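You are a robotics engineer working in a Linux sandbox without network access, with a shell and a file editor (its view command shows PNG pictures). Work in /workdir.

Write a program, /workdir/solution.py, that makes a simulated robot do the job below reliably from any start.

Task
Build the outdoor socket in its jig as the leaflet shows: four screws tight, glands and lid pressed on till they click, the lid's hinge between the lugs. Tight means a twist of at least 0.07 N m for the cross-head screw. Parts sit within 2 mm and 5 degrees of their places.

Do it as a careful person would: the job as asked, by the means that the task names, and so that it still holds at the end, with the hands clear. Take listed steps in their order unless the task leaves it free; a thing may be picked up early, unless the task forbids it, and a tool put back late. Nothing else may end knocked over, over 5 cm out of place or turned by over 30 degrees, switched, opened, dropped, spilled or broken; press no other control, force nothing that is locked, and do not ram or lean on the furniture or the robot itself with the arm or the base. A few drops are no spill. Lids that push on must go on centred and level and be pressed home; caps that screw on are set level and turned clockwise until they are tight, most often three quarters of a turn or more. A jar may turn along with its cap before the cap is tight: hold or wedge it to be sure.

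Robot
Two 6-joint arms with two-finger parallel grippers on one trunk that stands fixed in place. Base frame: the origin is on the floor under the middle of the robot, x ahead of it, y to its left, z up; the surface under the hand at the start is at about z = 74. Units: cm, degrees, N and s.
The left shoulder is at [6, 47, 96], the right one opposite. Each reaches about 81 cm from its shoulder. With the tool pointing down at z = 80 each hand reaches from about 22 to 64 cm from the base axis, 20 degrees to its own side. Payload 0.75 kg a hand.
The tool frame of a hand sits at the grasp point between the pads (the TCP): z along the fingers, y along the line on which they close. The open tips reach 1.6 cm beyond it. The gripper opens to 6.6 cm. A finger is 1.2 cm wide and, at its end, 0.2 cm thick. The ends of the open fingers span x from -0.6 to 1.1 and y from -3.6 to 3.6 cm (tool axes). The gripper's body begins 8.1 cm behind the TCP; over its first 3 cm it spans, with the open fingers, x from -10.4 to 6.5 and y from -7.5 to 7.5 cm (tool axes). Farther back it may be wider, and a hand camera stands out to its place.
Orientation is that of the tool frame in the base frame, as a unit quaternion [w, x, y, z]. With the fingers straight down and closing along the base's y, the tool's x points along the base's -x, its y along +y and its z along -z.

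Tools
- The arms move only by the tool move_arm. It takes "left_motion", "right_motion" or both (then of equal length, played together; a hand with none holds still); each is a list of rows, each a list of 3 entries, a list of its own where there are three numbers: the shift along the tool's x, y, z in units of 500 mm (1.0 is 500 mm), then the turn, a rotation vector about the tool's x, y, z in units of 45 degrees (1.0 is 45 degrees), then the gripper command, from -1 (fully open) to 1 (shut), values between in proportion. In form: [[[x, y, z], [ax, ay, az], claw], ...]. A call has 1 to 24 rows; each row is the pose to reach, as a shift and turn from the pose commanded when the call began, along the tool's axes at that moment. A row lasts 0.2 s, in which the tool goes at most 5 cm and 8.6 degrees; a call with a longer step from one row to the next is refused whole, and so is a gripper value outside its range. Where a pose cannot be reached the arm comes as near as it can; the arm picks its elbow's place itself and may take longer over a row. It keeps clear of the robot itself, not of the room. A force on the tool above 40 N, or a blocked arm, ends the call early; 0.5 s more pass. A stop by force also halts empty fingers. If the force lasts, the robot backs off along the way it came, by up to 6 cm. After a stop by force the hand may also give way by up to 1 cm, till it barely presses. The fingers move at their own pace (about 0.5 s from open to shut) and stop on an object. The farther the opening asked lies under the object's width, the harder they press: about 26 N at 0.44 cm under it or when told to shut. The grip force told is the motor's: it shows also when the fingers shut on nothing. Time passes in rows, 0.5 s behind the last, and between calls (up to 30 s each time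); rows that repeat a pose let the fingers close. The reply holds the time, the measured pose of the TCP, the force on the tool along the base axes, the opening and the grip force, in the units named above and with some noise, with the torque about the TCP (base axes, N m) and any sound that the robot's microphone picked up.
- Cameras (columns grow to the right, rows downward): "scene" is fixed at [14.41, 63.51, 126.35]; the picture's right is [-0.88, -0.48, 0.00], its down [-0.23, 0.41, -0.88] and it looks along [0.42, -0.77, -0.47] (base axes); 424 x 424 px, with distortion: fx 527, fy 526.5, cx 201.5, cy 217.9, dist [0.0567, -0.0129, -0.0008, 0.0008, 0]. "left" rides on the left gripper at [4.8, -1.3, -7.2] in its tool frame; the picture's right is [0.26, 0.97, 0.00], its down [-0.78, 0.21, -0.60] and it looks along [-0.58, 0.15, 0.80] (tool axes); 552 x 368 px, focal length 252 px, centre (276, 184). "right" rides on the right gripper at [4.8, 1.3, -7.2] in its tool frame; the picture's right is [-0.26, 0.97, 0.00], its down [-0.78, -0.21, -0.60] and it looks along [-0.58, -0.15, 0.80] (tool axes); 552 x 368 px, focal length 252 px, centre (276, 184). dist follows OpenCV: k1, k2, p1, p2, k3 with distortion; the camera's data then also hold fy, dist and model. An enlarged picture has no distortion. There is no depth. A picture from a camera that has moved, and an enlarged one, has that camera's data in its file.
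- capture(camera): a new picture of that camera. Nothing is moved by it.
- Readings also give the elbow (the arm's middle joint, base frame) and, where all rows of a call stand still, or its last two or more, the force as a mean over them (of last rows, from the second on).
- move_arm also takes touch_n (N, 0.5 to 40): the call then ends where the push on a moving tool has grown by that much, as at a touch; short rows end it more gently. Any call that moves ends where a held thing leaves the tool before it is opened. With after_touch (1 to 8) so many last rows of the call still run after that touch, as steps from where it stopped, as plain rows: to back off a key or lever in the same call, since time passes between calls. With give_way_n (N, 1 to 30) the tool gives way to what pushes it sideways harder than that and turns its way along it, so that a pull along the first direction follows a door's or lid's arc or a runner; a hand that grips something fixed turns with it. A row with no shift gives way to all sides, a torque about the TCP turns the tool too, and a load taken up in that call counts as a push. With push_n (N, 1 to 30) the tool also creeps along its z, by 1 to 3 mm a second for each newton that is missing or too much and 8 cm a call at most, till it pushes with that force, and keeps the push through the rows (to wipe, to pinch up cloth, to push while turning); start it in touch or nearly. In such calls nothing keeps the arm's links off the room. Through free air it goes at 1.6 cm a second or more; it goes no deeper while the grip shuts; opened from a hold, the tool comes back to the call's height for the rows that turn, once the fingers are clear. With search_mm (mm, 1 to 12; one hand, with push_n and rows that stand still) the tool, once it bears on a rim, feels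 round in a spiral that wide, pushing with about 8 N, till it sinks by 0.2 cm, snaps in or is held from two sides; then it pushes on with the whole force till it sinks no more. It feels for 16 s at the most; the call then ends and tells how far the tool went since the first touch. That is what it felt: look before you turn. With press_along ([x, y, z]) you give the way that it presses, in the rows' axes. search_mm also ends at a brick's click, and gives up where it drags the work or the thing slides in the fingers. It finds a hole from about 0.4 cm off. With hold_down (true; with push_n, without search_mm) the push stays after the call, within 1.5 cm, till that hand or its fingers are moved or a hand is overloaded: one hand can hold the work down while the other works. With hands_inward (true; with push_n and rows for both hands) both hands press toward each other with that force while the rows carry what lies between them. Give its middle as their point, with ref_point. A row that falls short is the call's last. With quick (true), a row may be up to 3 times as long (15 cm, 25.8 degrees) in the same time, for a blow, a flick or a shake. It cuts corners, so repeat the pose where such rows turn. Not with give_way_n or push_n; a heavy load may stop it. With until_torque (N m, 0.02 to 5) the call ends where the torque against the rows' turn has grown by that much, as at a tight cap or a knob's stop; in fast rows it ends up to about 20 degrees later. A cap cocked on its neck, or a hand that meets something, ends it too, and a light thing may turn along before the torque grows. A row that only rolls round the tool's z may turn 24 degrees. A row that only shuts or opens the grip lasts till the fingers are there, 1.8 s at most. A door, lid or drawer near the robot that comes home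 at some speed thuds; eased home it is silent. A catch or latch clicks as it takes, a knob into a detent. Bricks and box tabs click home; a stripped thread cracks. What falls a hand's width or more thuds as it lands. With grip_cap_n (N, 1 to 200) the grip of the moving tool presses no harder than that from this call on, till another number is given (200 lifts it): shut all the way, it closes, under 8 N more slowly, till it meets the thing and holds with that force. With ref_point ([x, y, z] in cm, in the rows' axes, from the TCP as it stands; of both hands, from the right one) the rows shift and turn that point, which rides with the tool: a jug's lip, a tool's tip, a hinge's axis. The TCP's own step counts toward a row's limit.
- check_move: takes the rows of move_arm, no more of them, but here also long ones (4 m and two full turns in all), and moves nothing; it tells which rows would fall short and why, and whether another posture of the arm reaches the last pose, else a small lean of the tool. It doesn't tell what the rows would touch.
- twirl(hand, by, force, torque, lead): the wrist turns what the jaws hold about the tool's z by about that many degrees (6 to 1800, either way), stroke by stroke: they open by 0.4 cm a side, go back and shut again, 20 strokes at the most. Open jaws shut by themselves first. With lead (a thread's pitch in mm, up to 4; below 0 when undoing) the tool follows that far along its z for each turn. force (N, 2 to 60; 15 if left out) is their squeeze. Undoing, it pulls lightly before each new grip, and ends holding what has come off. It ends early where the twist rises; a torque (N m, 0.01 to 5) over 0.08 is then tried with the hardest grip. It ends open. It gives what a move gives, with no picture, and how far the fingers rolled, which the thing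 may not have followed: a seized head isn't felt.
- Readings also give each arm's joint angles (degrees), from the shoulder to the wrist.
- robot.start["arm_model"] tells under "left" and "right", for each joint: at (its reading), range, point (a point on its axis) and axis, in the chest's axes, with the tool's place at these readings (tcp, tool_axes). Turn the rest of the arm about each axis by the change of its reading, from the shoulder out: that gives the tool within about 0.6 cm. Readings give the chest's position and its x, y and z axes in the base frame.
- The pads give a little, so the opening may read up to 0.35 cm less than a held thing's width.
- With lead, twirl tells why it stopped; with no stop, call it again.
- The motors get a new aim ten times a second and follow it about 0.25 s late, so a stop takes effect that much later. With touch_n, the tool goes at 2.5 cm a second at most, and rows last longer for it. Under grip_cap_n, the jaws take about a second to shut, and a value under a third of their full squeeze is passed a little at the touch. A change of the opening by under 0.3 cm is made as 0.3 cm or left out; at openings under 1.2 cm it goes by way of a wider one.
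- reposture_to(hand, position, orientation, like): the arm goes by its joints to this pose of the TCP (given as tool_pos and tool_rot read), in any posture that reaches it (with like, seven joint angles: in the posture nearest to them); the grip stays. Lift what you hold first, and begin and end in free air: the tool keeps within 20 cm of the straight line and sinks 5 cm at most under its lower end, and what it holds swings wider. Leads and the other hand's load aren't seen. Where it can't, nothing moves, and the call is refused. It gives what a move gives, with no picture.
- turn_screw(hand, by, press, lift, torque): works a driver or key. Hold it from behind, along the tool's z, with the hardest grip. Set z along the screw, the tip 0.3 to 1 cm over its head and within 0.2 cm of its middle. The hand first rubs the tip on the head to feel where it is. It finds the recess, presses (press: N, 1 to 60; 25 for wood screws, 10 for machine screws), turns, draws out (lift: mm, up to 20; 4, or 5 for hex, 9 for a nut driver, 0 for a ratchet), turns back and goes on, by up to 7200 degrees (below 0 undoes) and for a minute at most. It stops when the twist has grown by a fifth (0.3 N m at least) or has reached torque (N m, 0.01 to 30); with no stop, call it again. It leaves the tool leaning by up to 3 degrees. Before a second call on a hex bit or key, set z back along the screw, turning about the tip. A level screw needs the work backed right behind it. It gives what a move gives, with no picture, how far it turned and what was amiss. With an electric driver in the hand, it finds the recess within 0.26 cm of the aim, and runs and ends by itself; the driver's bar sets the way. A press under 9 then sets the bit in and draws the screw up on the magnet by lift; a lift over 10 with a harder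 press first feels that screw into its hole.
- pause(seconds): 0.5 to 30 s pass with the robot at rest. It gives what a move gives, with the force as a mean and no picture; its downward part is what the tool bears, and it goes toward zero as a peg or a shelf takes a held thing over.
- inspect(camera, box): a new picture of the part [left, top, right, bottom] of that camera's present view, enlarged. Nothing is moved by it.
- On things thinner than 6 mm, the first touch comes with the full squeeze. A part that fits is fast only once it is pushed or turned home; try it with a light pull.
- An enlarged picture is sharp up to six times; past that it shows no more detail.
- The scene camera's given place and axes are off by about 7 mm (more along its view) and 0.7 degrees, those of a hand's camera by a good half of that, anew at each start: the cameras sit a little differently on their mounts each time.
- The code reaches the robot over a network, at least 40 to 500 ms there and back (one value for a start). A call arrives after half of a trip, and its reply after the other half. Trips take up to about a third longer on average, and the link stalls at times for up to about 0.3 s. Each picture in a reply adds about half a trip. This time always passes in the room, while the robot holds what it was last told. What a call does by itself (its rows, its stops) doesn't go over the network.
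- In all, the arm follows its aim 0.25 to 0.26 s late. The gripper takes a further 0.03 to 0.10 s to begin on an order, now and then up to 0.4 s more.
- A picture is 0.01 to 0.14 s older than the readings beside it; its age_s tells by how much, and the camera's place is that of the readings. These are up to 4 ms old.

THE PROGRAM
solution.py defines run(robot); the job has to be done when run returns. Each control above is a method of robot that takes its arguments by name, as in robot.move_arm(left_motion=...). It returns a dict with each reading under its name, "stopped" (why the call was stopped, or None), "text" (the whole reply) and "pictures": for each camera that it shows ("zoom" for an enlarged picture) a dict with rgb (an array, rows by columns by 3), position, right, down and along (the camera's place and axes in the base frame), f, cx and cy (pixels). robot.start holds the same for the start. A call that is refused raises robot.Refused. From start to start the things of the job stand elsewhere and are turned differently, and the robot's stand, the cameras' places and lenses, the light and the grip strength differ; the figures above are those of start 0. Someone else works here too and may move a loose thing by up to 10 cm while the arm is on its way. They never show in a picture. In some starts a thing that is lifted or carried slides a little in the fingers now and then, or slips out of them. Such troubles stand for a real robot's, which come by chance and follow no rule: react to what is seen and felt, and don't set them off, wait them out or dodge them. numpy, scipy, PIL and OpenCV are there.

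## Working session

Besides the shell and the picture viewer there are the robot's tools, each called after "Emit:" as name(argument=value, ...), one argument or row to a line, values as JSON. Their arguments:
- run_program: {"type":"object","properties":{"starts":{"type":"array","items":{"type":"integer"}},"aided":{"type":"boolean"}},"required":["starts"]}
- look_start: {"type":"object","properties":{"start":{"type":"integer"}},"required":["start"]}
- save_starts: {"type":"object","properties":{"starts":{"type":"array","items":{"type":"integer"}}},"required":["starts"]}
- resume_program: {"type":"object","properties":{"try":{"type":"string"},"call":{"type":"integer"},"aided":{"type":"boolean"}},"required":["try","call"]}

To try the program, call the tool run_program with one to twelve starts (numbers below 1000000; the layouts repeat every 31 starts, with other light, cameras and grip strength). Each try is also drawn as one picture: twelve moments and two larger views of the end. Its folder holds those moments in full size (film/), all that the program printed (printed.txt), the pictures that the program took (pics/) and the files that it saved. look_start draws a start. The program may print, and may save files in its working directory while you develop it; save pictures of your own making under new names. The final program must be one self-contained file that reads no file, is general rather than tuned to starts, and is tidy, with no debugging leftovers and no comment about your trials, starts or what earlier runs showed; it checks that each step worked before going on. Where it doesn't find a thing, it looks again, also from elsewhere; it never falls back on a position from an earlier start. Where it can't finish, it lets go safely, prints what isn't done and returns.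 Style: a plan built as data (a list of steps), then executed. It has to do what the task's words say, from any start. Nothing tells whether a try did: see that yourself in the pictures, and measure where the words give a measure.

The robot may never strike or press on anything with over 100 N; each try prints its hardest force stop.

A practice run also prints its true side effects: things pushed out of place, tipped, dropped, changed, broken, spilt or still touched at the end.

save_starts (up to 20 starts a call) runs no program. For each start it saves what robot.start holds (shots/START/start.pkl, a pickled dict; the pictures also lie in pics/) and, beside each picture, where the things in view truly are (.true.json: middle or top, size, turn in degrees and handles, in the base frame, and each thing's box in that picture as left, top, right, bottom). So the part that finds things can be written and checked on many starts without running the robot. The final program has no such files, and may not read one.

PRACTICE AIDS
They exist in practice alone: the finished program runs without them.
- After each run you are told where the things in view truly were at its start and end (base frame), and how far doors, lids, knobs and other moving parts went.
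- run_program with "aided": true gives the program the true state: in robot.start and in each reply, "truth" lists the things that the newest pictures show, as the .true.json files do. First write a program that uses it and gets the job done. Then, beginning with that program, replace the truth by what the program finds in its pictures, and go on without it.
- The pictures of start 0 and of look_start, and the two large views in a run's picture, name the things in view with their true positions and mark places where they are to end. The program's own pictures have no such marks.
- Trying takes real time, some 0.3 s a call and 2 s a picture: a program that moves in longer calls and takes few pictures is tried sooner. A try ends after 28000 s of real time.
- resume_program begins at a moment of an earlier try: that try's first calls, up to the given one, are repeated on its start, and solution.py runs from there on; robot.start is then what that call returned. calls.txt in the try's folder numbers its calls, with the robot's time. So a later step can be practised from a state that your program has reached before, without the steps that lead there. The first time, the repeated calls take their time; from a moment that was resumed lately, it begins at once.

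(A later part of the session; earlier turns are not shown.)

```bash
cd /workdir && cat src/40_parts.py src/50_arm.py
```

```text
# ---------------------------------------------------------------- the things

HOLE = 2.29          # the screw holes lie this far off both axes
BOX_HEIGHT = 5.0
FLANGE = 5.6         # height of the insert's flange over the plate
GLAND_HEIGHT = 1.92  # of the gland holes' middle in the box
PLATE = 75.4         # height of the jig's plate
GLAND_PLACES = [(2.05, y, 0) for y in (-3.5, 3.72)]                  # on the stand
SCREW_PLACES = [(-2.19, y, 0.9) for y in (5.5, 1.9, -1.7, -5.3)]


def make_jig():
    inner, outer, leg, top = 3.075, 3.83, 1.905, 5.61
    solids = [Solid(bevelled(6.16, 6.16, TABLE - PLATE - 0.1, 0, 0.15), 'slate', 1)]
    section = [(inner, 0), (outer, 0), (outer, top), (inner + 0.24, top), (inner, top - 0.52)]
    for sx, sy in CORNERS:
        bolt = lathe([(0.465, 0), (0.38, 0.09), (0.14, 0.15)], 16, (sx * 5.14, sy * 5.14))
        wall = np.array([(a, b, z) for a, z in section for b in (leg, a)])
        solids += [Solid(bolt, 'bright', 1), Solid(wall * (sx, sy, 1), 'steel'),
                   Solid(wall[:, [1, 0, 2]] * (sx, sy, 1), 'steel')]
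    return Shape(solids)


def make_box():
    inner, outline = 2.705, rounded(3, 3, 0.55)
    solids, marks, mouth = [Solid(prism(outline, 0, 0.3), 'white', 1)], [], []
    wall = np.vstack([outline[outline[:, 0] >= np.abs(outline[:, 1]) - 1e-6], [(inner, inner), (inner, -inner)]])
    arc = ring(0.44, 16, (HOLE, HOLE))[12:7:-1]
    boss = np.vstack([[(inner, HOLE - 0.44)], arc, [(HOLE - 0.44, inner)]])
    for k in range(4):
        F = turned(Z * 90 * k)
        solids.append(Solid(apply(F, prism(wall, 0, BOX_HEIGHT)), 'white', 1))
        solids.append(Solid(apply(F, prism(np.vstack([boss, [(inner, inner)]]), 0, BOX_HEIGHT)), 'white', 0))
        marks.append(Mark(ring(0.2, 16, (HOLE, HOLE)), BOX_HEIGHT, 'hole', F))
        mouth.append(boss @ F[:2, :2].T)
    marks += [Mark(np.vstack(mouth), BOX_HEIGHT, 'hole'), Mark(rounded(1.78, 0.88), 0.56, 'plain')]
    for side in (-1, 1):
        F = pose(Z * GLAND_HEIGHT, rot(X * 90 * side))
        marks += [Mark(ring(0.97, 24), 3, 'plain', F), Mark(ring(0.97, 24), -inner, 'plain', F)]
    return Shape(solids, marks)


def make_strip():
    marks = [Mark(ring(0.25, 16, (1.11 * i, 0.41 * j)), 1.4, 'hole') for i in (-1, 0, 1) for j in (-1, 1)]
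    marks += [Mark(ring(0.22, 16, (1.11 * i, 0)), 0.8, 'hole', pose(Z * 0.56, rot(X * 90 * j)))
              for i in (-1, 0, 1) for j in (-1, 1)]
    return Shape([Solid(bevelled(1.7, 0.8, 0, 1.4, 0.12), 'white', 1)], marks)


def make_gasket():
    holes = [ring(2.6, 48)] + [ring(0.287, 16, (HOLE * sx, HOLE * sy)) for sx, sy in CORNERS]
    return Shape([Solid(prism(rounded(3, 3, 0.59), 0, 0.2), 'black', 1)],
                 [Mark(h, 0.2, 'black', depth=0.2, inside=False) for h in holes])


def make_insert():
    """Its origin lies on the underside of the flange."""
    solids = [Solid(prism(rounded(3, 3, 0.6), 0, 0.4), 'blue'), Solid(lathe([(2.31, 0.4), (2.31, 1.11)], 48), 'blue'),
              Solid(lathe([(2.0, -2.9), (2.0, 0)], 12), 'black', 0)]
    solids += [Solid(bevelled(0.4, 0.16, 0.3, 1.5, 0.1, (2.8, 1.2 * s)), 'blue', 1) for s in (-1, 1)]
    return Shape(solids, [Mark(ring(0.24, 16, (HOLE * sx, HOLE * sy)), 0.4, 'blue', inside=False) for sx, sy in CORNERS])


def make_lid():
    return Shape([Solid(lathe([(2.65, 0), (2.65, 0.8), (2.605, 0.905), (2.5, 0.95)], 48), 'blue', 1),
                  Solid(bevelled(0.42, 0.91, 0.37, 1.15, 0.12, (2.72, 0)), 'blue', 1),
                  Solid(bevelled(0.6, 0.87, 0.3, 0.74, 0.05, (-2.58, 0)), 'blue', 1)])


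def make_gland():
    """Its origin lies on its shoulder; the thread points down."""
    flange = np.vstack([ring(1.18, 6, phase=a) for a in (-9, 9)])
    return Shape([Solid(lathe([(1.115, 0.44), (1.115, 0.85), (0.93, 1.145), (0.58, 1.345), (0.41, 1.4)]), 'white', 1),
                  Solid(prism(flange, 0, 0.44), 'white', 1), Solid(lathe([(0.95, -0.9), (0.95, 0)], 24), 'white', 1)],
                 [Mark(ring(0.32, 20), 1.4, 'plain', depth=depth) for depth in (0, 2.3)])


def make_screw():
    """Its origin lies on top of its head, whose side is a mirror and gives no outline."""
    return Shape([Solid(lathe([(0.46, -0.37), (0.46, -0.12), (0.366, 0)], 24), 'plain', 0),
                  Solid(lathe([(0.2, -1.98), (0.253, -1.93), (0.253, -0.37)], 24), 'bright', 1)],
                 [Mark(ring(0.366), 0, 'bright'), Mark(ring(0.285), 0, 'bright', inside=False)])


def make_driver():
    """Its origin is the tip of its bit."""
    solids = [Solid(bevelled(2.08, 2.1, 11.37, 22, 0.75), 'blue', 1),
              Solid(lathe([(0.7, 8.6), (1.37, 9.68), (1.37, 11.4)], 24), 'black', 1),
              Solid(prism(rounded(1.53, 0.37, 0, (-1.53, 0)), 10.2, 11.0), 'red', 1),
              Solid(lathe([(0.05, 0), (0.3, 0.8), (0.3, 8.6)], 12), 'steel', 0)]
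    return Shape(solids, [Mark(rounded(1.5, 3.09), 2.1, 'black', pose(Z * 15.9, rot(X * 90 * s))) for s in (-1, 1)])


def make_block():
    """The tool block with the hand driver in it, about the hole for the electric one."""
    handle = lathe([(1.0, 2.9), (1.48, 8.7), (1.5, 11.3), (1.1, 12.6)], 24, (0, -8.15))
    return Shape([Solid(prism(rounded(3.5, 9.5, 0, (0, -4.2)), -7, 0), 'wood', 0), Solid(handle, 'yellow', 1)],
                 [Mark(ring(0.55, 24), 0, 'hole')])


@functools.lru_cache(maxsize=8)
def make_fingers(opening):
    """The fingers in the tool's frame.  Only their straight front part gives an outline."""
    solids = []
    for s in (-1, 1):
        def section(back):
            return [(x, s * (opening / 2 + y), 1.6 - back) for x in (-0.11 - 0.36 * back, 0.86 + 0.205 * back)
                    for y in (0.1 * back, 0.23 + 0.432 * back)]
        root = [(x, s * (opening / 2 + y), z) for x, z in ((-2.7, -4.3), (2.9, -3.7), (2.9, -4.8), (2.1, -6.8), (-2.1, -6.8))
                for y in (0.6, 2.7)]
        solids += [Solid(section(0) + section(3.6), 'black', 1), Solid(section(3.5) + root, 'black', 0)]
    return Shape(solids)


JIG, BOX, STRIP, GASKET, INSERT, LID = make_jig(), make_box(), make_strip(), make_gasket(), make_insert(), make_lid()
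GLAND, SCREW, DRIVER, BLOCK = make_gland(), make_screw(), make_driver(), make_block()
STAND = Shape([Solid(prism(rounded(4.5, 8.5), -1.3, 0), 'brown', 1)])
REST = Shape([Solid(prism(rounded(4, 2), -1.3, -1.0), 'wood', 0)] +
             [Solid(prism(rounded(0.4, 1.9, 0, (x, 0)), -1.0, 0), 'wood', 0) for x in (-2.7, 2.7)])

# ---------------------------------------------------------------- the arms

class Trouble(Exception):
    """A step did not go as it should."""


class Slipped(Trouble):
    """What the hand held has left it."""


OPEN = 6.6
TIP = np.array([0.375, 0, 1.6])          # between the fingers' ends, in the tool's frame
TOOL_AXES = np.array([[0.0, 0, 1], [0, 1, 0], [-1, 0, 0]])
# Joints: heading, upper arm's pitch, elbow's bend, forearm's roll, wrist's pitch, wrist's roll.
JOINT_LOW = np.array([-170, -175, 12, -175, -100, -175.0])
JOINT_HIGH = np.array([170, -9.5, 140, 175, 121, 175.0])
EASY = np.array([0, -60, 60, 0, 60, 0.0])
FRICTION = np.array([0.35, 0.72, 0.5, 0.15, 0.2, 0.25])      # half of each joint's dead band
SAG = np.array([0, 0.65, -0.25, 0, 0.35, 0])                 # where each rests, from its aim
STIFFNESS = np.array([125.0, 440, 390, 100, 200, 60])        # N cm per degree


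def about(axis, angle):
    c, s = math.cos(math.radians(angle)), math.sin(math.radians(angle))
    return np.array([[[1, 0, 0], [0, c, -s], [0, s, c]], [[c, 0, s], [0, 1, 0], [-s, 0, c]],
                     [[c, -s, 0], [s, c, 0], [0, 0, 1]]][axis])


class Arm:
    """One arm, steered by its joints so that their friction and softness can be made up for.

    The hand truly lies a little off the pose that the motors read: `shift` and `tilt` hold the
    difference, as last seen through its camera.
    """

    def __init__(self, robot, side):
        self.robot, self.side = robot, side
        self.sign = 1 if side == 'right' else -1
        model = robot.start['arm_model'][side]
        points = np.array(model['point'])
        self.shoulder = points[1] + robot.start['chest position']
        self.upper, self.fore = norm(points[3] - points[1]), norm(points[5] - points[3])
        self.hand = norm(model['tcp'] - points[5])
        self.shift, self.tilt = np.zeros(3), np.eye(3)
        self.lens = self.camera = None
        self.held = self.grip = self.grasped = None
        self.heard = ''
        self.read(robot.start)
        self.aim, self.claw = self.q.copy(), -1.0
        self.sag, self.way = SAG.copy(), np.zeros(6)
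        self.sighted = self.q + 100

    # ---- kinematics

    def read(self, reply):
        w, x, y, z = reply[self.side + '_tool_rot']
        self.reading = pose(reply[self.side + '_tool_pos'], Rotation.from_quat([x, y, z, w]).as_matrix())
        wrist = np.array(reply[self.side + '_joint angles'][4:]) * (self.sign, 1, self.sign)
        self.q = min(self.postures(self.reading), key=lambda q: np.abs(wrap(q[3:] - wrist)).sum())
        self.width = reply[self.side + '_grip_width']
        self.force = np.array(reply.get(self.side + '_mean force', reply[self.side + '_wrist_force']))

    def true(self, reading):
        return pose(reading[:3, 3] + self.shift, self.tilt @ reading[:3, :3])

    @property
    def T(self):
        return self.true(self.reading)

    def links(self, q):
        """The tool's pose as it would be read, and a point on each joint's axis with the axis."""
        base = about(2, q[0])
        elbow = self.shoulder + base @ about(1, q[1])[:, 0] * self.upper
        fore = base @ about(1, q[1] + q[2])
        wrist = elbow + fore[:, 0] * self.fore
        rolled = fore @ about(0, q[3])
        hand = rolled @ about(1, q[4]) @ about(0, q[5])
        points = np.array([self.shoulder, self.shoulder, elbow, wrist, wrist, wrist])
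        axes = np.array([Z, base[:, 1], base[:, 1], fore[:, 0], rolled[:, 1], hand[:, 0]])
        return pose(wrist + hand[:, 0] * self.hand, hand @ TOOL_AXES), points, axes

    def tool(self, q):
        return self.true(self.links(q)[0])

    def postures(self, reading):
        """The two sets of joint angles that give a reading, whether the joints allow them or not."""
        x, y, z = reading[:3, 3] - reading[:3, 2] * self.hand - self.shoulder
        c = (x * x + y * y + z * z - self.upper ** 2 - self.fore ** 2) / (2 * self.upper * self.fore)
        bend = math.acos(min(max(c, -1), 1))
        pitch = -math.atan2(z, math.hypot(x, y)) - math.atan2(
            self.fore * math.sin(bend), self.upper + self.fore * math.cos(bend))
        arm = [math.degrees(a) for a in (math.atan2(y, x), pitch, bend)]
        W = (about(2, arm[0]) @ about(1, arm[1] + arm[2])).T @ reading[:3, :3] @ TOOL_AXES.T
        a, b, c = np.degrees([math.atan2(W[1, 0], -W[2, 0]), math.acos(min(max(W[0, 0], -1), 1)),
                              math.atan2(W[0, 1], W[0, 2])])
        return np.array([arm + [a, b, c], arm + [wrap(a + 180), -b, wrap(c + 180)]])

    def solve(self, T, near=EASY, spare=0.0):
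        """Joint angles for a tool pose, the wrist as near to `near` as may be; None if there are none."""
        both = self.postures(pose(T[:3, 3] - self.shift, self.tilt.T @ T[:3, :3]))
        spare = spare * np.array([1, 1, 2, 2, 1, 2])
        both = both[np.all((both > JOINT_LOW + spare) & (both < JOINT_HIGH - spare), 1)]
        return min(both, key=lambda q: np.abs(q - near)[3:] @ (1, 1, 0.3), default=None)

    def line(self, T, step=1.0, q=None):
        """Joint angles along the straight way to a pose."""
        path = [self.q if q is None else q]
        start = self.tool(path[0])
        d = untwist(inv(start) @ T)
        count = int(np.ceil(max(norm(d[:3]) / step, norm(d[3:]) / (3 * step), 1e-3)))
        for k in range(1, count + 1):
            path.append(self.solve(start @ twist(d * k / count), path[-1]))
            if path[-1] is None or np.abs(path[-1] - path[-2]).max() > 40:
                raise Trouble('the %s arm cannot go straight to where it should' % self.side)
        return path[1:]

    def give(self, q, force, point):
        """How far the joints yield to a force that the tool exerts at a point of its frame."""
        T, points, axes = self.links(q)
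        return np.sum(axes * np.cross(apply(T, point) - points, force), 1) / STIFFNESS

    @staticmethod
    def apart(a, b):
        return np.abs(a - b) @ (1, 1, 0.6, 0.3, 0.3, 0.2)

    def doubt(self):
        """By how many cm and degrees the hand's pose may be off, from how it has moved since it was corrected."""
        moved = self.apart(self.q, self.sighted)
        return min(0.05 + 0.015 * moved, 1.0), min(0.3 + 0.03 * moved, 3.0)

    def off(self, T, point=TIP):
        """From where a point of the tool would be at pose T to where it is."""
        return apply(self.T, point) - apply(T, point)

    # ---- moves

    def rows(self, aims):
        start = inv(self.links(self.aim)[0])
        steps = [untwist(start @ self.links(q)[0]) for q in aims]
        for last, d in zip(steps, steps[1:]):
            d[3:] = min(d[3:], d[3:] - 360 * unit(d[3:]), key=lambda turn: norm(turn - last[3:]))
        return {self.side + '_motion': [[(d[:3] / 50).tolist(), (d[3:] / 45).tolist(), float(self.claw)]
                                        for d in steps]}

    def allowed(self, aims):
        """Whether the robot lets the arm through these joint angles."""
        return 'short' not in self.robot.check_move(**self.rows(aims))['text']

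    def send(self, aims, rest=1, **options):
        """Has the motors run through these joint angles.  Tells why they stopped early, if so."""
        path = [self.aim]
        for q in aims:
            for pieces in itertools.count(1):
                piece = [path[-1] + (q - path[-1]) * k / pieces for k in range(pieces + 1)]
                tools = [self.links(p)[0] for p in piece]
                steps = np.array([untwist(inv(a) @ b) for a, b in zip(tools, tools[1:])])
                if norm(steps[:, :3], axis=1).max() < 4.5 and norm(steps[:, 3:], axis=1).max() < 8:
                    break
            path += piece[1:]
        path = path[1:] + path[-1:] * rest
        for part in np.array_split(path, (len(path) + 23) // 24):
            reply = self.robot.move_arm(**self.rows(part), **options)
            self.read(reply)
            self.aim = part[-1].copy()
            self.heard += reply['text']
            if reply['stopped']:
                self.aim = self.q.copy()
            if self.held and self.width < max(self.grasped - 0.6, self.grasped / 2):
                lost, self.held = self.held, None
                lost.T = None
                raise Slipped('the %s slipped out of the fingers' % lost.name)
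            if reply['stopped']:
                return reply['stopped']
            if 'out of reach' in reply['text']:
                self.reset()
                raise Trouble('the %s arm fell short of a pose' % self.side)
        return None

    def reset(self):
        """Makes the pose that is commanded the one that is read."""
        x, y, z, w = Rotation.from_matrix(self.reading[:3, :3]).as_quat()
        self.aim = self.q.copy()
        self.read(self.robot.reposture_to(hand=self.side, position=self.reading[:3, 3].tolist(),
                                          orientation=[w, x, y, z]))

    def follow(self, path, learn=0.6, rest=1, **options):
        """Runs the joints along a path, each aimed ahead by its friction and its sag."""
        start, last, aims = self.q, self.q, []
        way = np.where(np.abs(path[-1] - start) > 0.05, np.sign(path[-1] - start), 0)
        for k, q in enumerate(path):
            moving = np.abs(q - last) > 0.25
            way = np.where(moving, np.sign(q - last), way)
            last = np.where(moving, q, last)
            aims += [p + way * FRICTION - self.sag for p in ([start, q] if k == 0 else [q])]
        stopped = self.send(aims, rest, **options)
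        if not stopped:
            moved = np.abs(np.array(path) - start).max(0) > 0.3
            self.sag += learn * np.clip(self.q - path[-1], -1.5, 1.5) * moved
        self.way = way
        return stopped

    def go(self, T, step=1.0, **options):
        return self.follow(self.line(T, step), **options)

    def settle(self, T, way=-Z, point=TIP, within=0.08, depth=0.2, tries=6):
        """Comes to rest at T with every joint last turned as it will turn when going on along `way`.

        Tells whether a point of the tool got to `within` of its place across that way, and to `depth` along it.
        """
        q = self.line(T)[-1]
        back = self.line(pose(-way * 0.7) @ T, q=q)[-1] - q
        back = np.where(back < 0, -1, 1) * np.maximum(np.abs(back), 0.4)
        for attempt in range(tries):
            lead = self.line(self.tool(q + back))
            stopped = self.follow(lead + [q + back * k for k in (1, 0.65, 0.35, 0.15, 0)], learn=max(0.8 / (1 + attempt / 2), 0.3), rest=2)
            if stopped:
                raise Trouble('the %s arm was stopped: %s' % (self.side, stopped))
            if self.near(T, way, point, within, depth):
                return True
        return False

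    def near(self, T, way, point, within, depth):
        off = self.off(T, point)
        return norm(np.cross(off, way)) < within and abs(off @ way) < depth

    def feel(self, T, way, beyond, point=TIP, force=3.0, step=0.2):
        """Goes on along `way` to T and `beyond`, in steps, till it meets that force.  Gives how far short of T it is."""
        short, free = -self.off(T, point) @ way, self.force
        for left in np.arange(short - step, -beyond - step, -step):
            q = self.line(pose(-way * left) @ T)[-1]
            self.way = np.where(np.abs(q - self.q) > 0.5, np.sign(q - self.q), self.way)
            stopped = self.send([q + self.way * FRICTION - self.sag], rest=2)
            short = -self.off(T, point) @ way
            print('   feel left %.2f short %.2f' % (left, short), self.off(T, point).round(2), (self.force - free).round(1))  # DEV
            if stopped or (free - self.force) @ way > force or short - left > 0.6 + force / 12:
                break
        return short

    def push(self, forces, point=TIP, T=None, rest=3):
        """Exerts these forces in turn at a point of the tool, which stays at T or where it is."""
        q = self.q if T is None else self.line(T)[-1]
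        loads = [self.give(q, force, point) for force in forces]
        return self.send([q - self.sag + d + np.clip(2 * d, -0.7 * FRICTION, 0.7 * FRICTION) for d in loads], rest)

    def jaws(self, opening, squeeze=200):
        """Sets the opening; 0 shuts the fingers with at most that force."""
        self.claw = float(np.clip(1 - 2 * opening / OPEN, -1, 1))
        for _ in range(4):
            before = self.width
            self.send([self.aim], rest=4, grip_cap_n=squeeze)
            if abs(self.width - opening) < 0.15 or abs(self.width - before) < 0.05:
                break
```

```bash
cd /workdir && cat src/60_cell.py src/70_eyes.py
```

```text
# ---------------------------------------------------------------- the bench

class Thing:
    """Something on the bench.  `height` is that of its origin where it is first found.

    It looks the same again after a turn by `period`; 0 stands for any turn.
    """

    def __init__(self, name, shape, height, colour=None, period=360):
        self.name, self.shape, self.height = name, shape, height
        self.colour, self.period = colour, period
        self.radius = norm(shape.points - shape.centre, axis=1).max()
        self.T = None
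        self.fixed, self.pad = False, 0.0
        self.hold([])
        spots = np.vstack([np.linspace(s.a, s.b, 9).reshape(-1, 3) for s in shape.solids])
        self.spots = spots[np.unique((spots / min(1.5, self.radius / 2)).round(), axis=0, return_index=True)[1]]

    @property
    def middle(self):
        return apply(self.T, self.shape.centre)

    def hold(self, pairs):
        """Notes the things that come with this one, each with its place; it is known by their looks too."""
        self.holds = pairs
        self.look = Shape(self.shape.solids + [s.moved(place) for t, place in pairs for s in t.shape.solids],
                          self.shape.marks + [m.moved(place) for t, place in pairs for m in t.shape.marks])

    def put(self, T):
        """Notes where the thing lies, and with it all that comes with it."""
        self.T = T
        for thing, place in self.holds:
            thing.T = None if T is None else T @ place


class Grip:
    """A way to hold a part: the fingers' ends meet it at height z, `ahead` and `aside` of its axis.

    The fingers come with `opening`.  At the seat they let go with `loose`, from `drop` above it.
    """

    def __init__(self, width, opening, z, heading, lean, flipped, ahead, aside, cost):
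        R = pointing(heading, lean) @ rot(Z * 180 * flipped)
        self.T = pose(rot(Z * heading) @ (ahead, aside, z) - R @ TIP, R)
        self.width, self.opening, self.lean, self.flipped = width, opening, lean, flipped
        self.loose, self.drop = opening, 0.0
        self.cost = cost + lean / 60 + 0.12 * ahead


def grips(width, opening, z, headings, leans, aheads=(0,), asides=(0,), plain=0.0, cost=0.0):
    """All of these grips.  `plain` is the further cost of a hand whose camera is on the robot's side."""
    return [Grip(width, opening, z, heading, lean, flipped, ahead, aside, cost + (not flipped) * plain)
            for heading in headings for lean in leans for flipped in (True, False) for ahead in aheads
            for aside in asides if ahead <= lean / 10]


def past(solids, ways):
    """The grips whose fingers keep off these solids of the part while they shut."""
    shape = Shape(solids)
    return [g for g in ways if all(shape.distance(apply(g.T, hand_cloud(opening, 1)[:, :3])).min() > 0.3
                                   for opening in (g.width, (g.width + g.opening) / 2, g.opening))]


class Part(Thing):
    """A part of the socket.  `seat` is its place in the jig; it comes there along its axis from `lift` away."""

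    def __init__(self, name, shape, height, colour, period, seat, lift, ways, squeeze=200, gap=0.15):
        super().__init__(name, shape, height, colour, period)
        self.seat, self.lift, self.grips, self.squeeze, self.gap = seat, lift, ways, squeeze, gap
        self.round = shape in (GLAND, SCREW)

    def alike(self, T):
        """The poses that are as good as T."""
        return [T @ turned(Z * a) for a in np.arange(0, 360, 7.5 if self.round else self.period)]

    def ease(self, play, drops=(0.0,)):
        """Has the fingers open by no more than `play` at the seat, and stop where they still keep off the box."""
        for grip in self.grips:
            grip.loose = grip.width + play
            cloud = apply(grip.T, np.vstack([hand_cloud(w, 1)[:, :3] for w in (grip.width, grip.loose)]))
            grip.drop = next((d for d in drops if BOX.distance(apply(self.seat, cloud + Z * d)).min() > 0.12), drops[-1])


@functools.lru_cache(maxsize=32)
def hand_cloud(opening, sign):
    """Balls (x, y, z, radius) that cover the gripper, in the tool's frame."""
    balls = []
    for back in np.r_[0:4.6:0.3, 5, 5.8, 7]:
        xs = np.linspace(max(-0.11 - 0.36 * back, -2.8), 0.86 + 0.205 * back + 0.8 * (back > 4.6), 3)
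        ys = np.linspace(min(0.1 * back, 0.6), min(0.23 + 0.432 * back, 2.7), 2 + (back > 1.5))
        balls += [(x, s * (opening / 2 + y), 1.6 - back, 0) for x in xs for s in (-1, 1) for y in ys]
    balls += [(x, y, z, 0.8) for x in (-1.6, 2.4) for y in np.linspace(-7, 7, 11) for z in (-7.4, -8.8)]
    balls += [(x, y, z, 1.0) for x, z in ((-6, -8.9), (-7.9, -8.9), (-9.7, -8.9), (-10.6, -10.6), (-10, -12.8), (-7, -12.8))
              for y in (-2, 0, 2)]
    balls += [(-1, 0, z, 4.2) for z in (-11.5, -14.5, -17.5, -20)] + [(5, 1.3 * sign, -7.7, 2.0)]
    return np.array(balls)


class Bench:
    """The two arms among the things, and how they get about without touching any."""

    def __init__(self, robot):
        self.robot = robot
        self.left, self.right = self.arms = Arm(robot, 'left'), Arm(robot, 'right')
        leans, sides = (0, 8, 15, 22, 29, 36, 44, 52), (0, 90, 180, 270)
        around = range(0, 360, 10)
        self.jig = Thing('jig', JIG, PLATE, 'dark', 90)
        self.stand = Thing('stand', STAND, TABLE + 1.3, 'brown')
        self.driver = Thing('electric driver', DRIVER, TABLE + 0.6, 'blue')
        self.driver.pad = 0.3
        self.block = Thing('tool block', BLOCK, TABLE + 7)
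        self.rest = Thing('gasket rest', REST, TABLE + 1.3)
        self.rest.pad = 0.15
        self.box = Part('box', BOX, TABLE, 'white', 180, np.eye(4), 7.2,
                        grips(6.0, OPEN, 3.9, sides, leans, (0, 0.8), plain=0.6))
        self.strip = Part('terminal strip', STRIP, TABLE, 'white', 180, pose(Z * 0.3), 6.5,
                          grips(1.6, 2.8, 1.0, (0, 180), leans, (0, 0.7, 1.1)) + grips(3.4, 4.6, 0.6, (90, 270), leans), gap=0.1)
        nut = [g for z, cost in ((0.6, 0), (0.72, 0.6), (0.84, 1.6))
               for g in grips(2.28, 3.0, z, (0,), (30, 37, 44, 51, 58, 64), (0.13,), cost=cost)]
        self.glands = [Part(side + ' gland', GLAND, TABLE + 1.3, 'white', 60, pose((0, 3 * s, GLAND_HEIGHT), rot(X * -90 * s)),
                            2.2, nut, gap=0.05) for side, s in (('right', -1), ('left', 1))]
        self.gasket = Part('gasket', GASKET, TABLE + 1.3, 'dark', 90, pose(Z * BOX_HEIGHT), 2.5,
                           grips(0.42, 1.5, -0.15, sides, leans, asides=(-2.8, 2.8), plain=0.3), 10)
        self.insert = Part('insert', INSERT, TABLE + 2.9, 'blue', 360, pose(Z * (BOX_HEIGHT + 0.2)), 4.8,
                           past(INSERT.solids[3:], grips(4.62, 5.8, 0.75, around, leans, plain=0.3)))
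        self.lid = Part('lid', LID, TABLE, 'blue', 360, pose(Z * (BOX_HEIGHT + 0.7)), 3.0,
                        past(LID.solids[1:], grips(5.3, OPEN, 0.35, around, leans, plain=0.3)), gap=0.0)
        self.strip.ease(0.25, np.arange(0, 4, 0.1))
        self.gasket.ease(1.0, np.arange(0.2, 1, 0.05))
        for gland in self.glands:
            gland.ease(0.35)
        head = grips(0.9, 2.0, -0.4, (0,), leans[1:-1])
        self.screws = [Part('screw %d' % (k + 1), SCREW, TABLE + 2.2, None, 0, pose((HOLE * sx, HOLE * sy, FLANGE + 1.4)),
                            2.0, head, 12, gap=0.1) for k, (sx, sy) in enumerate([(1, 1), (1, -1), (-1, 1), (-1, -1)])]
        for screw in self.screws:
            screw.ease(0.5)
        self.stand.hold([(t, pose(p)) for t, p in zip(self.glands + self.screws, GLAND_PLACES + SCREW_PLACES)])
        self.driver.hold([(self.block, pose(Z * 6.4))])
        self.gasket.hold([(self.rest, np.eye(4))])
        self.things = [self.jig, self.stand, self.driver, self.box, self.insert, self.lid, self.gasket, self.strip,
                       *self.glands, *self.screws, self.block, self.rest]

    def other(self, arm):
        return self.left if arm is self.right else self.right

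    def placed(self, *but):
        """The things that are known to lie somewhere."""
        return [t for t in self.things if t.T is not None and t not in but and all(t is not arm.held for arm in self.arms)]

    @staticmethod
    def balls(arm, q, opening, carried=True):
        T = arm.tool(q)
        elbow, wrist = arm.links(q)[1][2:4] + arm.shift
        cloud = hand_cloud(round(opening, 1), arm.sign)
        parts = [np.c_[apply(T, cloud[:, :3]), cloud[:, 3]], np.c_[np.linspace(wrist, elbow, 7)[1:], np.full(6, 4.5)]]
        if carried and arm.held:
            parts.append(np.c_[apply(T @ arm.grip, arm.held.spots), np.full(len(arm.held.spots), 0.3)])
        return np.vstack(parts)

    @staticmethod
    def room(balls, obstacles, tips=True):
        """The least gap between the balls and the table, the back of the bench or an obstacle."""
        P, r = balls[:, :3], balls[:, 3]
        low = P[:, 2] - TABLE - r + (not tips) * (r == 0) * 5
        gap = min(low.min(), (BACK + 0.3 * (P[:, 2] - TABLE) - P[:, 0] - r).min(), 5.0)
        for thing in obstacles:
            near = norm(P - thing.middle, axis=1) < thing.radius + thing.pad + r + max(gap, 0)
            if near.any():
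                gap = min(gap, (thing.shape.distance(apply(inv(thing.T), P[near])) - r[near]).min() - thing.pad)
        return gap

    def crowding(self, arm, path, margin, limit):
        """By how much the arm comes nearer to anything than `margin` (less at both ends); counted up to `limit`."""
        obstacles = self.placed()
        other = self.other(arm)
        theirs = cKDTree(self.balls(other, other.q, other.width)[:, :3])

        def gap(q):
            balls = self.balls(arm, q, arm.width)
            return min(self.room(balls, obstacles), (theirs.query(balls[::4, :3])[0] - balls[::4, 3]).min() - 6)

        ends = [(q, gap(q)) for q in (path[0], path[-1])]
        worst = 0.0
        for q in path[1:-1:3] + path[2:-1:3] + path[3:-1:3]:
            worst = max(worst, min([margin] + [g - 0.25 + 0.08 * np.abs(q - end).max() for end, g in ends]) - gap(q))
            if worst > limit:
                break
        return worst

    @staticmethod
    def leg(start, end):
        """Joint angles from one posture to another.  The forearm does not roll while the wrist is nearly straight."""
        count = int(np.abs((end - start) * (1, 1, 0.7, 0.4, 0.4, 0.3)).max() / 1.6) + 1
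        path = np.linspace(start, end, count + 1)[1:]
        share = np.cumsum(np.clip(np.abs(path[:, 4]) - 12, 0.01, 12))
        path[:, 3::2] = start[3::2] + np.outer(share / share[-1], (end - start)[3::2])
        return list(path)

    def paths(self, arm, goal, margin):
        """Paths of joint angles to a posture: those with room to spare, and after them the least narrow ones."""
        narrow, limit = [], 0.5
        for route in self.routes(arm, goal):
            if any(q is None for q in route):
                continue
            path = [arm.q]
            for q in route:
                path += self.leg(path[-1], q)
            lack = self.crowding(arm, path, margin, limit)
            if lack == 0:
                yield path
            elif lack < limit:
                narrow, limit = [path] + narrow, lack
        yield from narrow

    def exits(self, arm, q):
        """Postures a short straight way off this one, first those that have most room on the way."""
        T, obstacles, found = arm.tool(q), self.placed(), []
        for way in [-T[:3, 2], *unit(np.array([w for w in itertools.product((0, -1, 1), (0, -1, 1), (1, 0)) if any(w)]))]:
            stops = [arm.solve(pose(way * d) @ T, q) for d in (0.6, 1.2, 2.5, 4)]
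            if all(p is not None and np.abs(p - q).max() < 45 for p in stops):
                gaps = [min(self.room(self.balls(arm, p, arm.width), obstacles), 2.5) for p in stops]
                found.append((np.dot(gaps, (4, 2, 1, 1)) + 0.3 * way[2], stops[-1]))
        return [p for _, p in sorted(found, key=lambda f: -f[0])] or [q]

    def routes(self, arm, goal):
        """Ways to a posture, the plainest first: each is a list of postures to pass."""
        def raised(q, reach):
            T = arm.tool(q)
            inward = unit((arm.shoulder - T[:3, 3]) * (1, 1, 0))
            return arm.solve(pose((Z * draw.uniform(0, 1) + inward * draw.uniform(0, 0.7)) * reach) @ T, q)

        yield [goal]
        ends, draw = [self.exits(arm, q) for q in (arm.q, goal)], np.random.default_rng(0)
        yield [ends[0][0], ends[1][0], goal]
        for k in range(400):
            first, last = (exits[min(draw.geometric(0.5), len(exits)) - 1] for exits in ends)
            middle = [raised(q, min(4 + k / 3, 22)) for q in (first, last)]
            if k > 50 and k % 2:
                via = (first + last) / 2 + draw.normal(size=6) * (15, 15, 15, 35, 25, 35) - (0, 18, 0, 0, 0, 0)
                middle.insert(1, np.clip(via, JOINT_LOW + 5, JOINT_HIGH - 5))
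            yield [first, *middle, last, goal]

    def travel(self, arm, T, margin=2.0):
        """Takes the hand to a pose or a posture through free air."""
        goal = arm.solve(T) if T.ndim == 2 else T
        if goal is None:
            raise Trouble('the %s arm does not reach where it should' % arm.side)
        other = self.other(arm)
        if norm(other.T[:3, 3] - arm.tool(goal)[:3, 3]) < 32 and not other.held:
            self.park(other)
        for path in itertools.islice(self.paths(arm, goal, margin), 9):
            if arm.allowed(path[:0:-len(path) // 20 - 1][::-1]):
                stopped = arm.follow(path[1:2] + path[2:-3:2] + path[max(len(path) - 3, 2):], rest=2)
                if stopped:
                    raise Trouble('the %s arm was stopped on its way: %s' % (arm.side, stopped))
                return
        raise Trouble('there is no free way for the %s arm' % arm.side)

    def park(self, arm):
        T = pose((28, -30 * arm.sign, 106), pointing(20 * arm.sign, 5))
        if norm(arm.off(T)) > 4:
            self.travel(arm, T)

# ---------------------------------------------------------------- looking

# Where a hand goes to look over the bench: side, TCP, heading and lean.
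LOOKOUTS = [('right', (33, -12, 105), 0, 0), ('right', (36, -27, 106), 0, 0), ('left', (33, 12, 105), 0, 0),
            ('left', (38, 25, 104), 0, 0), ('right', (42, -8, 103), 10, 8), ('left', (46, 12, 103), -10, 8),
            ('right', (26, -14, 106), 0, -10), ('left', (25, 20, 106), 0, -10), ('left', (34, 4, 102), -30, 10),
            ('right', (34, -4, 102), 35, 10), ('right', (32, -24, 105), -25, 5), ('left', (34, 26, 104), 25, 5)]
SURE = 0.62      # share of its outline that a thing must show


def colour_masks(rgb, table):
    """Which pixels are blue, white, dark or brown beside the table's wood."""
    c = np.log(rgb + 8)
    c -= np.median(c[table], 0)
    cool, light, green = c[..., 2] - c[..., 0], c[..., 1], c[..., 2] - c[..., 1]
    blue = (cool > 1.0) & (green > 0.55)
    return {'blue': blue, 'white': (cool > 0.22) & (light > -0.55) & ~blue,
            'dark': (cool > 0) & (light < -0.55) & ~blue,
            'brown': (light < -0.5) & (c[..., 0] - light > 0.03) & (cool < 0.45)}


class Eyes(Bench):
    """Finds the things in the pictures of the hands' cameras."""

    def __init__(self, robot):
        super().__init__(robot)
        for arm in self.arms:
            arm.lens = Picture(robot.start['pictures'][arm.side])
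            arm.camera = inv(arm.reading) @ arm.lens.T
            self.calibrate(arm, arm.lens)

    @staticmethod
    def calibrate(arm, pic):
        """Finds how the camera sits on the hand from the outline of the fingers."""
        fit = refine(pic, make_fingers(arm.width), inv(arm.camera), prior=spread(0.6, 1.0, 0.8, 1.0),
                     widths=(12, 8, 4, 2, 1, 0.8), spacing=2)
        if fit.score > 0.5:
            arm.camera = inv(fit.T)

    def snap(self, arm, points=None, margin=0.5):
        """A new picture, enlarged on these points."""
        box = np.r_[0, 0, arm.lens.size]
        if points is not None:
            C = apply(inv(arm.T @ arm.camera), points)
            u = np.clip(arm.lens.pixels(C), 0, arm.lens.size)
            half = (u.max(0) - u.min(0)) / 2 + margin * arm.lens.f / max(C[:, 2].mean(), 3)
            half = np.clip((half / arm.lens.size).max(), 1 / 12, 0.5) * arm.lens.size
            middle = np.clip((u.max(0) + u.min(0)) / 2, half, arm.lens.size - half)
            box = np.r_[middle - half, middle + half]
        return Picture(self.robot.inspect(camera=arm.side, box=[int(round(v)) for v in box])['pictures']['zoom'])

    def around(self, arm, thing, T):
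        """The shapes that may hide a thing at T or lie behind it, in the camera's frame."""
        view = inv(arm.T @ arm.camera)
        shapes = [(make_fingers(round(arm.width, 2)), inv(arm.camera))]
        sight = apply(view @ T, thing.shape.centre)
        things = [(t, t.T) for t in self.placed(*(t for t, _ in thing.holds))]
        for t, place in things + [(a.held, a.T @ a.grip) for a in self.arms if a.held]:
            centre = apply(view @ place, t.shape.centre)
            spans = np.degrees(t.radius / norm(centre) + thing.radius / norm(sight))
            if t is not thing and angle_between(centre, sight) < 1.2 * spans:
                shapes.append((t.shape, view @ place))
        return shapes

    def match(self, arm, pic, thing, guesses, reach, prior):
        """The pose within `reach` of one of the guesses that suits the picture best, in the camera's frame."""
        view = inv(arm.T @ arm.camera)
        scale = pic.f / max(apply(view @ guesses[0], thing.shape.centre)[2], 3)
        grain = float(np.clip(0.03 * thing.radius * scale, 1, 6))
        fine = max(0.028 * scale, 1.2)
        others = self.around(arm, thing, guesses[0])
        starts = [(view @ T, view @ T) for T in guesses]
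        width = max(0.6 * reach * scale, 2)
        if width > 2.5 * grain or len(guesses) > 3:
            starts = sweep(pic, thing.look, [T for T, _ in starts], reach * scale, others, grain, keep=3)
            width = 2.2 * grain
        widths = np.geomspace(width, max(0.6 * grain, 1), 3)
        fits = [(refine(pic, thing.look, T, others, prior, mean, widths), mean) for T, mean in starts]
        if not fits:
            return Fit(view @ guesses[0])
        best, mean = max(fits, key=lambda f: f[0].score * f[0].count / (f[0].count + 15))
        best = refine(pic, thing.look, best.T, others, prior, mean, (max(0.35 * grain, fine), fine), spacing=3)
        if len(guesses) > 1 and best.score > 0.4:
            quarters = [best.T @ turned(Z * a) for a in range(0, thing.period, 90)]
            best = max([refine(pic, thing.look, T, others, prior, T, (2 * fine, fine), 3) for T in quarters],
                       key=lambda f: f.evidence, default=best)
        whole = pic.pixels(apply(best.T, thing.spots))
        hidden = cast(others, pic.rays(whole))[0] < apply(best.T, thing.shape.centre)[2] - thing.radius
        best.shown = np.mean(pic.holds(whole) & ~hidden)
        return best

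    @staticmethod
    def anchor(arm, thing, fit, height=None):
        """Corrects the hand's pose by a thing that lies level at a known height, and a loose thing's pose by it."""
        seen = arm.T @ arm.camera @ fit.T
        arm.sighted = arm.q
        if thing.fixed:
            error = thing.T[:3, :3] @ seen[:3, :3].T
            arm.tilt = (error if thing.period else swing(seen[:3, 2], thing.T[:3, 2])) @ arm.tilt
            arm.shift += thing.T[:3, 3] - (arm.T @ arm.camera @ fit.T)[:3, 3]
        else:
            arm.tilt = swing(seen[:3, 2], Z) @ arm.tilt
            arm.shift[2] += (thing.T[2, 3] if height is None else height) - (arm.T @ arm.camera @ fit.T)[2, 3]
            thing.put(levelled(arm.T @ arm.camera @ fit.T))

    def locate(self, arm, thing, slack=0.0, turn=0.0, sure=SURE):
        """Looks at a thing that should lie within `slack` cm and `turn` degrees of where it is thought to."""
        cm, degrees = arm.doubt()
        reach = 2 * cm + slack + np.radians(degrees) * norm(thing.middle - arm.T[:3, 3])
        pic = self.snap(arm, apply(thing.T, thing.look.points), reach + 0.2)
        yaws = np.arange(-(turn // 8), turn // 8 + 1) * 8 if thing.period else [0]
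        prior = spread(reach / 2, reach / 2 if thing.period else 0.02, degrees, degrees + turn / 2)
        fit = self.match(arm, pic, thing, [thing.T @ turned(Z * a) for a in yaws], reach, prior)
        found = fit.score > (sure if thing.period else 0.4) and fit.count > 40
        if found and not thing.period:
            thing.T = pose((arm.T @ arm.camera @ fit.T)[:3, 3], thing.T)
        elif found:
            self.anchor(arm, thing, fit)
        return found

    def regard(self, arm, slack=0.1, turn=1.0):
        """Looks how the part lies in the fingers."""
        thing, T = arm.held, arm.T @ arm.grip
        pic = self.snap(arm, apply(T, thing.shape.points), 0.7)
        fit = self.match(arm, pic, thing, [T], 2 * slack, spread(slack, slack, turn, turn))
        if fit.score < SURE:
            moved = self.match(arm, pic, thing, [T], 0.8, spread(0.4, 0.4, 8, 8))
            if moved.evidence > fit.evidence + 0.08 * fit.count:
                fit = moved
        found = fit.score > SURE - 0.1 and fit.count > 40
        if found:
            arm.grip = arm.camera @ fit.T
        return found

    def spots(self, arm, pic, thing):
        """Places on the bench where the picture has a patch of the thing's colour and size."""
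        view, cell = inv(arm.T @ arm.camera), 0.5
        grid = np.stack(np.meshgrid(np.arange(20, BACK, cell), np.arange(-44, 44, cell), indexing='ij'), -1)

        def pixels(z):
            return pic.pixels(apply(view, np.dstack([grid, np.full(grid.shape[:2], z)])))

        rays = pic.rays(np.mgrid[2:pic.size[1]:4, 2:pic.size[0]:4].reshape(2, -1).T[:, ::-1])
        hidden = cast([(make_fingers(round(arm.width, 2)), inv(arm.camera))] +
                      [(t.shape, view @ t.T) for t in self.placed(thing) if t.colour], rays)[2] >= 0
        hidden = cv2.dilate(hidden.reshape((pic.size[1] + 1) // 4, -1).astype(np.uint8), np.ones((3, 3)))
        hidden = cv2.resize(hidden, tuple(pic.size), interpolation=cv2.INTER_NEAREST) > 0
        u = pixels(TABLE)
        u = u[pic.holds(u)].astype(int)
        u = u[~hidden[u[:, 1], u[:, 0]]]
        if len(u) < 50:
            return []
        mask = colour_masks(pic.smooth, (u[:, 1], u[:, 0]))[thing.colour] & ~hidden
        body = thing.shape.solids[0].points
        u = pixels(thing.height + body[:, 2].mean()).astype(np.float32)
        top = cv2.remap(mask.astype(np.float32), u[..., 0], u[..., 1], cv2.INTER_LINEAR)
        size = np.sqrt(np.prod(np.ptp(body[:, :2], axis=0))) / cell
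        top = cv2.morphologyEx(top, cv2.MORPH_CLOSE, np.ones((int(min(size, 10)) | 1,) * 2), borderValue=0)
        patch = cv2.GaussianBlur(top, (0, 0), 0.35 * size) - 0.8 * cv2.GaussianBlur(top, (0, 0), 0.9 * size)
        found = []
        while len(found) < 5 and patch.max() > 0.09:
            place = grid[np.unravel_index(patch.argmax(), patch.shape)]
            patch[norm(grid - place, axis=2) < max(size * cell, 3)] = 0
            found.append(flat(*place, thing.height))
        return found

    @staticmethod
    def spun(thing, T, step):
        """The pose T turned about its own axis in all the ways that look different."""
        return [T @ turned(Z * a) for a in np.arange(0, thing.period or 1, step)]

    def likely(self, arm, pic, thing):
        """Poses at which a wide picture may show the thing, the best first."""
        fits = [self.match(arm, pic, thing, self.spun(thing, T, 12), 1 + 0.4 * thing.radius, spread(3, 1.5, 3, 10))
                for T in self.spots(arm, pic, thing)]
        fits = sorted((f for f in fits if f.shown > 0.6 and f.score > 0.4), key=lambda f: -f.score)
        return [arm.T @ arm.camera @ f.T for f in fits[:2]]

    def discover(self, arm, pic, thing):
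        """Looks for a thing in a wide picture, and makes sure of it in an enlarged one."""
        for T in self.likely(arm, pic, thing):
            close = self.snap(arm, apply(T, thing.shape.points), 1.2)
            fit = self.match(arm, close, thing, self.spun(thing, T, 10), 1.0, spread(3, 3, 1 + arm.doubt()[1], 10))
            seen = arm.T @ arm.camera @ fit.T
            upright = angle_between(seen[:3, 2], Z) < 10 and abs(seen[2, 3] - thing.height) < 3.5
            if fit.score > SURE and fit.shown > 0.6 and upright:
                fit.T = fit.T @ turned(Z * (wrap(yaw_of(seen), thing.period) - yaw_of(seen)))
                self.anchor(arm, thing, fit, thing.height)
                return True
        return False

    def search(self, things, lookouts=LOOKOUTS):
        """Looks over the bench from one place after another till all of these things are found."""
        for side, position, heading, lean in lookouts:
            if all(t.T is not None for t in things):
                return
            arm = getattr(self, side)
            self.travel(arm, pose(position, pointing(heading, lean)))
            pic = self.snap(arm)
            if self.jig.fixed and self.in_view(arm, self.jig):
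                self.locate(arm, self.jig, sure=0.55)
            for thing in things:
                if thing.T is None and self.discover(arm, pic, thing) and thing is self.jig:
                    self.square_up(arm)
        lost = [t.name for t in things if t.T is None]
        if lost:
            raise Trouble('could not find the ' + ', the '.join(lost))

    def square_up(self, arm):
        """Takes the jig, which is bolted square to the bench, as the measure of all directions."""
        turn = rot(Z * -wrap(yaw_of(self.jig.T), 90))
        arm.tilt = turn @ arm.tilt
        self.jig.T = pose(arm.T[:3, 3] + turn @ (self.jig.T - arm.T)[:3, 3])
        self.jig.fixed = True

    @staticmethod
    def in_view(arm, thing):
        C = apply(inv(arm.T @ arm.camera), thing.middle)
        return C[2] > 5 and arm.lens.holds(arm.lens.pixels(C), 0)
```

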